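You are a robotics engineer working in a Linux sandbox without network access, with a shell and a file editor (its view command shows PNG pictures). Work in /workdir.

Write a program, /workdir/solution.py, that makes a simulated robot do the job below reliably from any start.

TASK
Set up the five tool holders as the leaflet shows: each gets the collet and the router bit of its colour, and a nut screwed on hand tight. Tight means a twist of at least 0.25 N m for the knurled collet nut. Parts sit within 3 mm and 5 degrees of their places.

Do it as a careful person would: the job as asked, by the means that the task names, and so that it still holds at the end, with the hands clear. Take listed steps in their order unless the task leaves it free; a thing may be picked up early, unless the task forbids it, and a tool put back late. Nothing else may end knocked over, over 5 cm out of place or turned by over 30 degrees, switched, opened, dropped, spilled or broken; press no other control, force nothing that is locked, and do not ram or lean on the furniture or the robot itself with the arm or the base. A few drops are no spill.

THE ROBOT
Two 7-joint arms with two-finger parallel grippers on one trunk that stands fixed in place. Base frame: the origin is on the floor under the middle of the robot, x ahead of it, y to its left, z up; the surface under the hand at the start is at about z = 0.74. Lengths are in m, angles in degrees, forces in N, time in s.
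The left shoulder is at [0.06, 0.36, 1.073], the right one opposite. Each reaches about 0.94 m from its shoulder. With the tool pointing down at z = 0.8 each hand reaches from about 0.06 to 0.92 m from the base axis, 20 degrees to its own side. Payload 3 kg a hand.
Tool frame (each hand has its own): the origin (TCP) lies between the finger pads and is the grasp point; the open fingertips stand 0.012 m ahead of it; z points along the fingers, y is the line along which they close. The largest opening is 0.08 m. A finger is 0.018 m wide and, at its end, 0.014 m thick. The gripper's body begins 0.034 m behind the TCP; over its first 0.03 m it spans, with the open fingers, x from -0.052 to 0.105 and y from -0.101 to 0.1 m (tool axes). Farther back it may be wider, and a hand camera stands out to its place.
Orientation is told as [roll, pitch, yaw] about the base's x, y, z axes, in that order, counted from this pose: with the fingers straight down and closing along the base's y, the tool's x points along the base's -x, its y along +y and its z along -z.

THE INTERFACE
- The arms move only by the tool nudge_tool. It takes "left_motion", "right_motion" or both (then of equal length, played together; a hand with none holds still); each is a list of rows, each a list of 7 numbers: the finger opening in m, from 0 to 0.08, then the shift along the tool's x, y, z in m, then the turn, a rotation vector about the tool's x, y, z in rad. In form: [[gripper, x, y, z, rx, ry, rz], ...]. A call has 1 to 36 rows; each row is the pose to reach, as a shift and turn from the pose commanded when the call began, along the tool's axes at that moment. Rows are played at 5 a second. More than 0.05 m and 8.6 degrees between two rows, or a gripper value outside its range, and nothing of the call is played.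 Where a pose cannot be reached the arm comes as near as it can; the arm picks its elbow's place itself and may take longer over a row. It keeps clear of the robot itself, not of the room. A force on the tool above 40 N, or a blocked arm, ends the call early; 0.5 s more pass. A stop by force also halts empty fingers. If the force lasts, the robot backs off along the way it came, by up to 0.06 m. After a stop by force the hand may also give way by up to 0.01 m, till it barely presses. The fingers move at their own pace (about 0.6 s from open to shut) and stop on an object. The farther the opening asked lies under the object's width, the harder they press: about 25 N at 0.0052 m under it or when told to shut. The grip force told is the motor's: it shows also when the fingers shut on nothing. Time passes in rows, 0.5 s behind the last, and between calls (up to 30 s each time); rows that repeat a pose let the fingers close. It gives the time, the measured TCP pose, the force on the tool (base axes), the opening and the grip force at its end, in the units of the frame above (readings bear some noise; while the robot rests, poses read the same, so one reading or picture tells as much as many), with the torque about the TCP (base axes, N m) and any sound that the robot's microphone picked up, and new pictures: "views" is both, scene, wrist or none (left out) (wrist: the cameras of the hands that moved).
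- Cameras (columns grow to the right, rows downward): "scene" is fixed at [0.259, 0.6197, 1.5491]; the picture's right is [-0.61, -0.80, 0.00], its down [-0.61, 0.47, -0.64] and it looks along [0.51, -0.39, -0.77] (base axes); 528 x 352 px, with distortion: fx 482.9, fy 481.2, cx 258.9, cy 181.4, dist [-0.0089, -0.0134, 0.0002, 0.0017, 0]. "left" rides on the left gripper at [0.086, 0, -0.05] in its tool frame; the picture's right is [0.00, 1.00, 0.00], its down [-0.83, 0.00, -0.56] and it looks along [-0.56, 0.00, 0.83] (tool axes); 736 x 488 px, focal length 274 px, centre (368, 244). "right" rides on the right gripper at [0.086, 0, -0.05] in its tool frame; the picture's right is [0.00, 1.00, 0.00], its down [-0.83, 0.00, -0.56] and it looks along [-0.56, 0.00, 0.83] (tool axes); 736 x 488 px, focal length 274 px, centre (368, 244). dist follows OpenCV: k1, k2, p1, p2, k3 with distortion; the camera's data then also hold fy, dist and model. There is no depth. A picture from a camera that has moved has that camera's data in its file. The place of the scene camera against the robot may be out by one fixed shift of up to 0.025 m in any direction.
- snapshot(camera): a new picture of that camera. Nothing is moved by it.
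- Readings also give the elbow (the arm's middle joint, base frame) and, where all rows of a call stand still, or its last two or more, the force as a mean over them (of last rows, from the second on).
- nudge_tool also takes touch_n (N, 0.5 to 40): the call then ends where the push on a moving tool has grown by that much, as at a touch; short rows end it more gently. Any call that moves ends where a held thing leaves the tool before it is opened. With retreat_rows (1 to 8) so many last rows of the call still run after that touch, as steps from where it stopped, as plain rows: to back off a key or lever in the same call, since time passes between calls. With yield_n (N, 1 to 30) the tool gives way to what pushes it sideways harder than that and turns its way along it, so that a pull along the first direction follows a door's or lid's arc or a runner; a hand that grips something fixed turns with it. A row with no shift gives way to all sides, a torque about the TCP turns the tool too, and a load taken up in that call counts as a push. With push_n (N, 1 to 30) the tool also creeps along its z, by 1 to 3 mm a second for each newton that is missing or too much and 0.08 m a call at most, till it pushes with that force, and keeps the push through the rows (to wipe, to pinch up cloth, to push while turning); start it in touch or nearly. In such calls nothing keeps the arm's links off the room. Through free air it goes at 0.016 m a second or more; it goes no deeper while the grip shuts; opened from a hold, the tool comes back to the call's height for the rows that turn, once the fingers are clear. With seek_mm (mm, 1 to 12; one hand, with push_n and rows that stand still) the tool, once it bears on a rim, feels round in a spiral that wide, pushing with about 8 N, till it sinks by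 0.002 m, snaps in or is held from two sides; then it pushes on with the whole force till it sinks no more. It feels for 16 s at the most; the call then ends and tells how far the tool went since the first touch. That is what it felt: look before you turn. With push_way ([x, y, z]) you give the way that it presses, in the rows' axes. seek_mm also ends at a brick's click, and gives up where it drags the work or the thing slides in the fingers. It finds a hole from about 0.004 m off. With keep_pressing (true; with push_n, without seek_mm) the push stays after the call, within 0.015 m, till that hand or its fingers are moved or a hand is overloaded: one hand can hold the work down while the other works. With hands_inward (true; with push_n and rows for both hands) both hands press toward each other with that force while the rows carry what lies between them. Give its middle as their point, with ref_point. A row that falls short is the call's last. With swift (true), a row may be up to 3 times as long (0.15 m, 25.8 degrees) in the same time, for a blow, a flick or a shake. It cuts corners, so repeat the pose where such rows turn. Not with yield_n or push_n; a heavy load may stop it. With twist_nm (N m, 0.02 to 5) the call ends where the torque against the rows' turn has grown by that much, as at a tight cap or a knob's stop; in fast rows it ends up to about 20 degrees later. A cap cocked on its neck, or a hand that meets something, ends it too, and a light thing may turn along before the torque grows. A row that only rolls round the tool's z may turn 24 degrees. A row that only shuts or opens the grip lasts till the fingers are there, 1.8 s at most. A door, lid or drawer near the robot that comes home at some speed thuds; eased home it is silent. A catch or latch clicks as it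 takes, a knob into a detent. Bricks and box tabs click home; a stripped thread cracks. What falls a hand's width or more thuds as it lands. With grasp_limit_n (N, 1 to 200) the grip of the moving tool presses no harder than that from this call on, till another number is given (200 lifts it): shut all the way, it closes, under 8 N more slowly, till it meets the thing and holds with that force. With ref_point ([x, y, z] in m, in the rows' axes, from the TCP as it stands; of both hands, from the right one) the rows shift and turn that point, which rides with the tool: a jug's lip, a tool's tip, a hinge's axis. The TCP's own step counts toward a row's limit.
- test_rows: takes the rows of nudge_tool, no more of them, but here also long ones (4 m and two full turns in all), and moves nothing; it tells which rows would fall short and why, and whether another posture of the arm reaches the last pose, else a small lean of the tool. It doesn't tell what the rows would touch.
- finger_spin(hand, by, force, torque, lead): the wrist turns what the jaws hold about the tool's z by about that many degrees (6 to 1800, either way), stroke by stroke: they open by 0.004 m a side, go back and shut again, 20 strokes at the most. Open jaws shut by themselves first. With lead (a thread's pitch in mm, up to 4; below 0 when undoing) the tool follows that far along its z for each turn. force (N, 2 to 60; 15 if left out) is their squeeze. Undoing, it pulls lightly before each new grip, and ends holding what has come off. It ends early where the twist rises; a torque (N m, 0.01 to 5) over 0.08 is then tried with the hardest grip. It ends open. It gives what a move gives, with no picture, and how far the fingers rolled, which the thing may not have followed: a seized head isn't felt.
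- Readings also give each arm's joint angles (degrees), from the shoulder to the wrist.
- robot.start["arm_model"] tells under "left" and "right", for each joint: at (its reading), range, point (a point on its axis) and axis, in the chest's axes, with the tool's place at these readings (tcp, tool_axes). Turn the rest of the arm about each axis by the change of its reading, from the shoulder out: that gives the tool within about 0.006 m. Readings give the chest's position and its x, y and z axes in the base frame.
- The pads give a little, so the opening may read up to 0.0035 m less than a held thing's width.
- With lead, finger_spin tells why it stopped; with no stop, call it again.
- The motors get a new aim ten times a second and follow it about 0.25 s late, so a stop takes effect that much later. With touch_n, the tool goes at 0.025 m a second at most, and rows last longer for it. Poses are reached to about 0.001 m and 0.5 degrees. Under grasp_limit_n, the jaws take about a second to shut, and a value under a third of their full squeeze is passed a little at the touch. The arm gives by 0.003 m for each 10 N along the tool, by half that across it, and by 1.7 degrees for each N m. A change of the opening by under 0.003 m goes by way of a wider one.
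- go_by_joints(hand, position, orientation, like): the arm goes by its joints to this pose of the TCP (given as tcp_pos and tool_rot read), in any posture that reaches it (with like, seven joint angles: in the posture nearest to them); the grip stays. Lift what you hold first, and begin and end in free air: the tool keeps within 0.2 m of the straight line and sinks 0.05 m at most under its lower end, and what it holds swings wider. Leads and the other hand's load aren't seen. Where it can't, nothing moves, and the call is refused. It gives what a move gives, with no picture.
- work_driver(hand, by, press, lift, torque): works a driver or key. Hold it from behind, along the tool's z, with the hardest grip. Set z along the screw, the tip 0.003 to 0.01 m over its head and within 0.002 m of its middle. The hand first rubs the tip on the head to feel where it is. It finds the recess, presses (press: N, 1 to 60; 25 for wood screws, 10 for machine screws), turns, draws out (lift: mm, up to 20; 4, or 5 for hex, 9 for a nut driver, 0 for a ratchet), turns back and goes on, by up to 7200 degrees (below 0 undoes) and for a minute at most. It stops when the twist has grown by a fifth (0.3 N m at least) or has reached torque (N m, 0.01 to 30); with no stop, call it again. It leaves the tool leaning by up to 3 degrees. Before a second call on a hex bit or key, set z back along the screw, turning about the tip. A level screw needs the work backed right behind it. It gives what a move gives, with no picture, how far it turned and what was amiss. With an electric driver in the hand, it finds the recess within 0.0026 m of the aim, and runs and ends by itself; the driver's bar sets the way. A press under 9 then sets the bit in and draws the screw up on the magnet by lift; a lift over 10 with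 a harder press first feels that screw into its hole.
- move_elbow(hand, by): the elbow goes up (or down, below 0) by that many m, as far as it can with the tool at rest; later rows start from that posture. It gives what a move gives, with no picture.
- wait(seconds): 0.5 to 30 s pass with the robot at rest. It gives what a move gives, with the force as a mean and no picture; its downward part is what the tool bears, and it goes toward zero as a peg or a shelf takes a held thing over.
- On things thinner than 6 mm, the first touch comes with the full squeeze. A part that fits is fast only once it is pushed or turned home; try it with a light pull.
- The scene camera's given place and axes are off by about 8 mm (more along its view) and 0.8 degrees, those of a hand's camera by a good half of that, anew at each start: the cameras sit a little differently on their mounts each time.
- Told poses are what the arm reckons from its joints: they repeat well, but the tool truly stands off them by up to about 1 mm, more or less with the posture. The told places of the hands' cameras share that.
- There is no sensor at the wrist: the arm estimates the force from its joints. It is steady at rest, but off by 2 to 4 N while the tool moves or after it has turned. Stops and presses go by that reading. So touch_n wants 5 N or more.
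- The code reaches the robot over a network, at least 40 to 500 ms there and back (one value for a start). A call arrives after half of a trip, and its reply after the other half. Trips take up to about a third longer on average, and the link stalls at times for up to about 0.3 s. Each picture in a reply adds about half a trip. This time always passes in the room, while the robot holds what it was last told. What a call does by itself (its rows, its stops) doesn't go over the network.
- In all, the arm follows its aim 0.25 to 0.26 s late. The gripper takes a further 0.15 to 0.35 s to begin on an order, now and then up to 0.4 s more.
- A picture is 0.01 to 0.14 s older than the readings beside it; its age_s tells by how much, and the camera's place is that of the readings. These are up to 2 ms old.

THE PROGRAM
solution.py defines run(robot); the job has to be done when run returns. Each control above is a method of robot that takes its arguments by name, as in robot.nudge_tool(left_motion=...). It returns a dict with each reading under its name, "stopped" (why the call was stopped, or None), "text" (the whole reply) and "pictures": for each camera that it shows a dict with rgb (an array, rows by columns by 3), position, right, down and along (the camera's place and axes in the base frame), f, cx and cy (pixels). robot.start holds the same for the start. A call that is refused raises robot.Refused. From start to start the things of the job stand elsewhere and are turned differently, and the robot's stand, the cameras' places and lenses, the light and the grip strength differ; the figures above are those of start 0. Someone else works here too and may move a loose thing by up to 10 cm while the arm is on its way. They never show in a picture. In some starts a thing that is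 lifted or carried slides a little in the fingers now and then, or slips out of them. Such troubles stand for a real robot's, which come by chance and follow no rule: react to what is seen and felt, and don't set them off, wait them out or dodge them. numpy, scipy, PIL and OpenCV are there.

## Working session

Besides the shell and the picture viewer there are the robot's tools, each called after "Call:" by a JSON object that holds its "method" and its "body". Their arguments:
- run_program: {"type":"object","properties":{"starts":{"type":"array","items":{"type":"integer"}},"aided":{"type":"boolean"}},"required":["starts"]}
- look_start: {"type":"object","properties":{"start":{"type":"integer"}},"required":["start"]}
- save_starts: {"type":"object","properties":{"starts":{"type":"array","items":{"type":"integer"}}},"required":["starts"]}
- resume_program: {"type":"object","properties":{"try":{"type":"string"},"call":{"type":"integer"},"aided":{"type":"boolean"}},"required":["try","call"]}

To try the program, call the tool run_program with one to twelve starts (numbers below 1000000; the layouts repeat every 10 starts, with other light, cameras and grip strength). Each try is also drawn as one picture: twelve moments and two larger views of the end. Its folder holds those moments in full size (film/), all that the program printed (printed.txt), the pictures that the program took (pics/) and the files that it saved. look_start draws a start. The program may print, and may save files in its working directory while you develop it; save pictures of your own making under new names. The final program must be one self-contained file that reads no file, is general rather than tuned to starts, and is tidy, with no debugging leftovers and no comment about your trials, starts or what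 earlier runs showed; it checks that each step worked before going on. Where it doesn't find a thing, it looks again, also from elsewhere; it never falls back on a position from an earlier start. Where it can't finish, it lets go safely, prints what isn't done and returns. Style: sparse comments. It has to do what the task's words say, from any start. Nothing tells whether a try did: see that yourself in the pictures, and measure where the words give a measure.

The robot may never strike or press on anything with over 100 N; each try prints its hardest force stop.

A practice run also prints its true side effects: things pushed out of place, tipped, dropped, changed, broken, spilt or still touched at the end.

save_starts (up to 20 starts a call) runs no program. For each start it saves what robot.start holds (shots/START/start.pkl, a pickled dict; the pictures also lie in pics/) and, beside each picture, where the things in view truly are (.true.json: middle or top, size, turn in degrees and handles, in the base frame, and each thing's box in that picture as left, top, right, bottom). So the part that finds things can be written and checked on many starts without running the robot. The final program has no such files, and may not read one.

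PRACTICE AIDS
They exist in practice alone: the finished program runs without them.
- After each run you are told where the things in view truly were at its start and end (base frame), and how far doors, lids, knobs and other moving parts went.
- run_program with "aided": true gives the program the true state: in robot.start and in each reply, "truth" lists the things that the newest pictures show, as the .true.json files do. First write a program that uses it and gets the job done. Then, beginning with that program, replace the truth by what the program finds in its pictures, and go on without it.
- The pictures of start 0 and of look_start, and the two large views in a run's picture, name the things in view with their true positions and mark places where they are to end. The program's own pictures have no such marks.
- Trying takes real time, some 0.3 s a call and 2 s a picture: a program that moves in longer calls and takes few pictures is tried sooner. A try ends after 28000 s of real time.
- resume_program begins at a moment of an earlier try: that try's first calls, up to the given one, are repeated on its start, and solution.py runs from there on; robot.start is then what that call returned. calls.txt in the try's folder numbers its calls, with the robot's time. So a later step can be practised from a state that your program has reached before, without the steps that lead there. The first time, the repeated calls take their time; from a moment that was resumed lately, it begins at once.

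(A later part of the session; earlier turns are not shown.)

Call:
{"method": "resume_program", "body": {"try": "037_start42", "call": 142}}

```text
start 42: the program ran to its end; ended at 341 s after 0 calls; force stops 1, the hardest at 40 N; side effects: collet red is still touched; picture: runs/054_start42/film.png
truly, at the start (base frame, m): collet middle [0.8, 0.229, 0.76], turned -46.0 degrees; spiral router bit middle [0.728, -0.201, 0.793], turned -171.0 degrees; collet middle [0.577, 0.519, 0.76], turned 22.0 degrees; ball nose router bit middle [0.772, -0.194, 0.793], turned -121.0 degrees; collet middle [0.574, 0.243, 0.76], turned -121.0 degrees; pointed router bit middle [0.641, -0.215, 0.793], turned -71.0 degrees; collet middle [0.839, 0.326, 0.76], turned -91.0 degrees; dovetail router bit middle [0.685, -0.208, 0.793], turned -21.0 degrees; collet middle [0.641, 0.247, 0.76], turned -118.0 degrees; straight router bit middle [0.815, -0.187, 0.793], turned 29.0 degrees; knurled collet nut middle [0.567, 0.336, 0.753], turned -178.0 degrees; knurled collet nut middle [0.624, 0.167, 0.753], turned 112.0 degrees; knurled collet nut middle [0.745, -0.381, 0.753], turned 118.0 degrees; knurled collet nut middle [0.612, -0.009, 0.753], turned -95.0 degrees; knurled collet nut middle [0.537, 0.009, 0.753], turned 19.0 degrees; router bit block middle [0.728, -0.201, 0.757], turned -81.0 degrees
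truly, at the end (base frame, m): collet middle [0.72, 0.274, 0.836], turned 114.0 degrees; spiral router bit middle [0.728, -0.201, 0.793], turned -171.0 degrees; collet middle [0.72, 0.192, 0.832], turned -8.0 degrees; ball nose router bit middle [0.772, -0.194, 0.793], turned -121.0 degrees; collet middle [0.72, 0.11, 0.832], turned -126.0 degrees; pointed router bit middle [0.641, -0.215, 0.793], turned -71.0 degrees; collet middle [0.72, 0.028, 0.832], turned -118.0 degrees; dovetail router bit middle [0.685, -0.208, 0.793], turned -21.0 degrees; collet middle [0.72, -0.054, 0.832], turned -135.0 degrees; straight router bit middle [0.815, -0.187, 0.793], turned 29.0 degrees; knurled collet nut middle [0.567, 0.336, 0.753], turned -178.0 degrees; knurled collet nut middle [0.624, 0.167, 0.753], turned 112.0 degrees; knurled collet nut middle [0.745, -0.381, 0.753], turned 118.0 degrees; knurled collet nut middle [0.612, -0.009, 0.753], turned -95.0 degrees; knurled collet nut middle [0.537, 0.009, 0.753], turned 19.0 degrees; leaflet middle [1.003, 0.156, 0.873], turned -87.0 degrees
None
['clock: 340.7', 'left_tcp_pos: [0.7207, 0.2738, 0.8522]', 'left_tool_rot: [-0.1, 0.0, -4.8]', 'left_force: [-1.9, -1.8, 2.0]', 'left_width: 0.0308', 'left_finger_force: 24.2', 'right_tcp_pos: [0.4498, -0.3801, 1.0401]', 'right_tool_rot: [-0.1, -0.3, 0.0]', 'right_force: [2.1, -0.6, -1.2]', 'right_width: 0.0802', 'right_finger_force: 0.1', 'stops so far: 1, the hardest at 40 N']
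```

Call:
{"method": "resume_program", "body": {"try": "037_start42", "call": 124}}

```text
start 42: the program ran to its end; ended at 297 s after 0 calls; force stops 1, the hardest at 40 N; side effects: collet yellow is still touched; picture: runs/055_start42/film.png
truly, at the start (base frame, m): collet middle [0.8, 0.229, 0.76], turned -46.0 degrees; spiral router bit middle [0.728, -0.201, 0.793], turned -171.0 degrees; collet middle [0.577, 0.519, 0.76], turned 22.0 degrees; ball nose router bit middle [0.772, -0.194, 0.793], turned -121.0 degrees; collet middle [0.574, 0.243, 0.76], turned -121.0 degrees; pointed router bit middle [0.641, -0.215, 0.793], turned -71.0 degrees; collet middle [0.839, 0.326, 0.76], turned -91.0 degrees; dovetail router bit middle [0.685, -0.208, 0.793], turned -21.0 degrees; collet middle [0.641, 0.247, 0.76], turned -118.0 degrees; straight router bit middle [0.815, -0.187, 0.793], turned 29.0 degrees; knurled collet nut middle [0.567, 0.336, 0.753], turned -178.0 degrees; knurled collet nut middle [0.624, 0.167, 0.753], turned 112.0 degrees; knurled collet nut middle [0.745, -0.381, 0.753], turned 118.0 degrees; knurled collet nut middle [0.612, -0.009, 0.753], turned -95.0 degrees; knurled collet nut middle [0.537, 0.009, 0.753], turned 19.0 degrees; router bit block middle [0.728, -0.201, 0.757], turned -81.0 degrees
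truly, at the end (base frame, m): collet middle [0.8, 0.229, 0.76], turned -46.0 degrees; spiral router bit middle [0.728, -0.201, 0.793], turned -171.0 degrees; ball nose router bit middle [0.772, -0.194, 0.793], turned -121.0 degrees; collet middle [0.72, 0.11, 0.832], turned -126.0 degrees; pointed router bit middle [0.641, -0.215, 0.793], turned -71.0 degrees; collet middle [0.72, 0.028, 0.832], turned -118.0 degrees; dovetail router bit middle [0.685, -0.208, 0.793], turned -21.0 degrees; collet middle [0.72, -0.054, 0.832], turned -135.0 degrees; straight router bit middle [0.815, -0.187, 0.793], turned 29.0 degrees; knurled collet nut middle [0.624, 0.167, 0.753], turned 112.0 degrees; knurled collet nut middle [0.745, -0.381, 0.753], turned 118.0 degrees; knurled collet nut middle [0.612, -0.009, 0.753], turned -95.0 degrees; knurled collet nut middle [0.537, 0.009, 0.753], turned 19.0 degrees; collet block middle [0.7, 0.405, 0.75], turned -90.0 degrees; leaflet middle [1.003, 0.156, 0.873], turned -87.0 degrees; short purlin middle [0.66, -0.56, 0.75], turned 0.0 degrees
stopped in row 14 (left hand): the force on the tool passed its limit at 40 N (the readings are from after the stop); the commanded pose is now the measured one
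['clock: 297.3', 'left_tcp_pos: [0.7204, 0.1917, 0.8524]', 'left_tool_rot: [-0.2, -0.3, -15.1]', 'left_force: [-0.2, 1.8, -3.9]', 'left_width: 0.0304', 'left_finger_force: 24.2', 'right_tcp_pos: [0.4499, -0.3801, 1.04]', 'right_tool_rot: [-0.1, -0.3, 0.0]', 'right_force: [0.0, 0.7, -1.5]', 'right_width: 0.0802', 'right_finger_force: 0.1', 'stops so far: 1, the hardest at 40 N', 'stopped in row 14 (left hand): the force on the tool passed its limit at 40 N (the readings are from after the stop); the commanded pose is now the measured one']
```

Call:
{"method": "resume_program", "body": {"try": "037_start43", "call": 136}}

```text
start 43: the program ran to its end; ended at 337 s after 0 calls; force stops 0; side effects: collet red is still touched; picture: runs/056_start43/film.png
truly, at the start (base frame, m): collet middle [0.686, 0.202, 0.76], turned 149.0 degrees; spiral router bit middle [0.711, -0.166, 0.793], turned 163.0 degrees; collet middle [0.901, 0.358, 0.76], turned 173.0 degrees; ball nose router bit middle [0.753, -0.178, 0.793], turned -147.0 degrees; collet middle [0.678, 0.531, 0.76], turned -123.0 degrees; pointed router bit middle [0.627, -0.14, 0.793], turned -97.0 degrees; collet middle [0.65, 0.292, 0.76], turned -93.0 degrees; dovetail router bit middle [0.669, -0.153, 0.793], turned -47.0 degrees; collet middle [0.658, 0.094, 0.76], turned -125.0 degrees; straight router bit middle [0.795, -0.191, 0.793], turned 3.0 degrees; knurled collet nut middle [0.787, 0.603, 0.753], turned -46.0 degrees; knurled collet nut middle [0.887, 0.291, 0.753], turned -89.0 degrees; knurled collet nut middle [0.622, 0.02, 0.753], turned 134.0 degrees; knurled collet nut middle [0.625, 0.375, 0.753], turned -81.0 degrees; knurled collet nut middle [0.875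, 0.142, 0.753], turned -145.0 degrees; router bit block middle [0.711, -0.166, 0.757], turned -107.0 degrees
truly, at the end (base frame, m): collet middle [0.77, 0.325, 0.837], turned 160.0 degrees; spiral router bit middle [0.711, -0.166, 0.793], turned 163.0 degrees; collet middle [0.77, 0.242, 0.832], turned -174.0 degrees; ball nose router bit middle [0.753, -0.178, 0.793], turned -147.0 degrees; collet middle [0.77, 0.159, 0.832], turned -152.0 degrees; pointed router bit middle [0.627, -0.14, 0.793], turned -97.0 degrees; collet middle [0.77, 0.078, 0.832], turned -108.0 degrees; dovetail router bit middle [0.669, -0.153, 0.793], turned -47.0 degrees; collet middle [0.77, -0.005, 0.832], turned -136.0 degrees; straight router bit middle [0.795, -0.191, 0.793], turned 3.0 degrees; knurled collet nut middle [0.787, 0.603, 0.753], turned -46.0 degrees; knurled collet nut middle [0.887, 0.291, 0.753], turned -89.0 degrees; knurled collet nut middle [0.622, 0.02, 0.753], turned 134.0 degrees; knurled collet nut middle [0.625, 0.375, 0.753], turned -81.0 degrees; knurled collet nut middle [0.875, 0.142, 0.753], turned -145.0 degrees; collet block middle [0.75, 0.455, 0.75], turned -90.0 degrees
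stopped in row 14 (left hand): the force on the tool changed by as much as was asked; the commanded pose now lies on the row's line, as far along as the tool got
['clock: 336.5', 'left_tcp_pos: [0.7693, 0.3232, 0.8524]', 'left_tool_rot: [0.1, -0.2, -4.8]', 'left_force: [0.1, 0.5, -0.2]', 'left_width: 0.03', 'left_finger_force: 40.3', 'right_tcp_pos: [0.4501, -0.3796, 1.0397]', 'right_tool_rot: [0.1, 0.2, 0.2]', 'right_force: [0.2, 0.0, 0.6]', 'right_width: 0.0799', 'right_finger_force: 0.1', "stopped in row 14 (left hand): the force on the tool changed by as much as was asked; the commanded pose now lies on the row's line, as far along as the tool got"]
```

Call:
{"method": "resume_program", "body": {"try": "037_start40", "call": 141}}

```text
start 40: the program ran to its end; ended at 396 s after 0 calls; force stops 0; side effects: none; picture: runs/057_start40/film.png
truly, at the start (base frame, m): collet middle [0.837, 0.173, 0.76], turned 154.0 degrees; spiral router bit middle [0.691, -0.12, 0.793], turned 177.0 degrees; collet middle [0.563, 0.397, 0.76], turned -98.0 degrees; ball nose router bit middle [0.735, -0.122, 0.793], turned -133.0 degrees; collet middle [0.813, 0.301, 0.76], turned 144.0 degrees; pointed router bit middle [0.604, -0.115, 0.793], turned -83.0 degrees; collet middle [0.833, 0.533, 0.76], turned 162.0 degrees; dovetail router bit middle [0.647, -0.118, 0.793], turned -33.0 degrees; collet middle [0.605, 0.236, 0.76], turned -162.0 degrees; straight router bit middle [0.779, -0.125, 0.793], turned 17.0 degrees; knurled collet nut middle [0.678, 0.555, 0.753], turned -57.0 degrees; knurled collet nut middle [0.846, 0.056, 0.753], turned -2.0 degrees; knurled collet nut middle [0.724, -0.261, 0.753], turned 109.0 degrees; knurled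 collet nut middle [0.656, 0.136, 0.753], turned -163.0 degrees; knurled collet nut middle [0.86, -0.139, 0.753], turned -81.0 degrees; router bit block middle [0.691, -0.12, 0.757], turned -93.0 degrees
truly, at the end (base frame, m): collet middle [0.72, 0.324, 0.832], turned -51.0 degrees; spiral router bit middle [0.691, -0.12, 0.793], turned 177.0 degrees; collet middle [0.72, 0.242, 0.832], turned -114.0 degrees; ball nose router bit middle [0.735, -0.122, 0.793], turned -133.0 degrees; collet middle [0.72, 0.16, 0.832], turned -86.0 degrees; pointed router bit middle [0.604, -0.115, 0.793], turned -83.0 degrees; collet middle [0.72, 0.078, 0.832], turned 120.0 degrees; dovetail router bit middle [0.647, -0.118, 0.793], turned -33.0 degrees; collet middle [0.72, -0.004, 0.832], turned -178.0 degrees; straight router bit middle [0.779, -0.125, 0.793], turned 17.0 degrees; knurled collet nut middle [0.678, 0.555, 0.753], turned -57.0 degrees; knurled collet nut middle [0.846, 0.056, 0.753], turned -2.0 degrees; knurled collet nut middle [0.724, -0.261, 0.753], turned 109.0 degrees; knurled collet nut middle [0.656, 0.136, 0.753], turned -163.0 degrees; knurled collet nut middle [0.86, -0.139, 0.753], turned -81.0 degrees; collet block middle [0.7, 0.455, 0.75], turned -90.0 degrees
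None
['clock: 395.2', 'left_tcp_pos: [0.7202, 0.3228, 0.8535]', 'left_tool_rot: [0.1, 9.8, -4.9]', 'left_force: [0.3, 0.2, 0.6]', 'left_mean force: [0.04, 0.08, 0.36]', 'left_width: 0.0509', 'left_finger_force: 0.1', 'right_tcp_pos: [0.4505, -0.38, 1.0405]', 'right_tool_rot: [0.1, -0.1, 0.3]', 'right_force: [0.7, 0.1, 0.6]', 'right_mean force: [0.84, 0.05, 0.91]', 'right_width: 0.0799', 'right_finger_force: 0.1']
```

```bash
cd /workdir && cp final_037.py solution.py && for s in 40 41 42 43 44 45 46 47 48 49; do cmp solution.py runs/037_start$s/solution.py && echo -n "$s same; "; done; echo; python -m py_compile solution.py && wc -l solution.py && tail -4 solution.py; grep -n -E "open\(|pickle|truth|\.load|imread|imwrite|sleep" solution.py; grep -n "print(" solution.py
```

```text
40 same; 41 same; 42 same; 43 same; 44 same; 45 same; 46 same; 47 same; 48 same; 49 same; 
1558 solution.py


def run(robot):
    Job(robot).run()
1548:            print('Stopped:', trouble)
1552:                print(f'Not done: the {holder} has no {kind}.')
1554:                print(f'Not done: the nut of the {holder} is not tight.')
```

View /workdir/runs/037_start47/film.png

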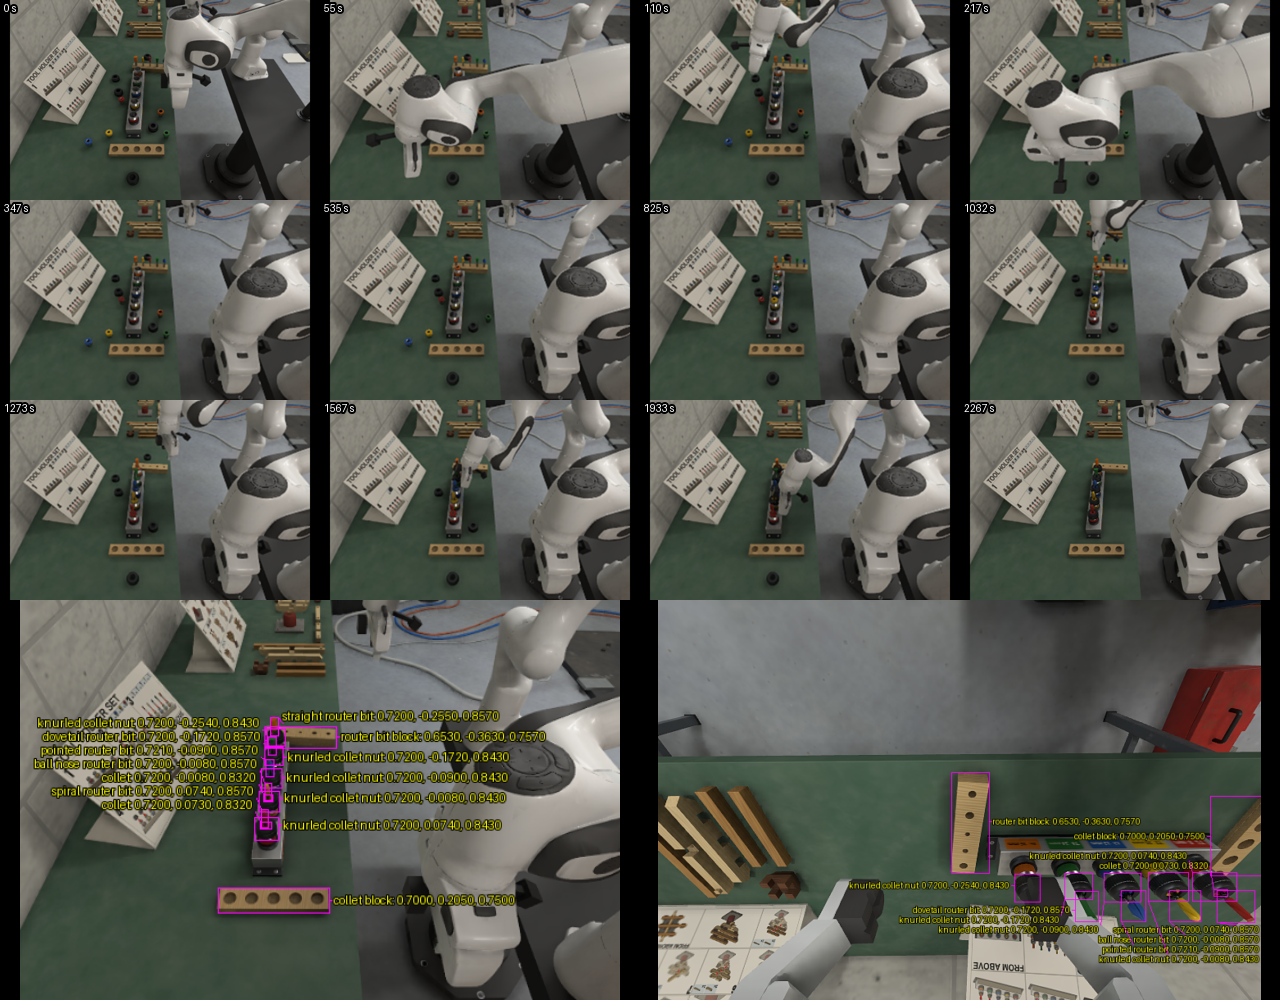

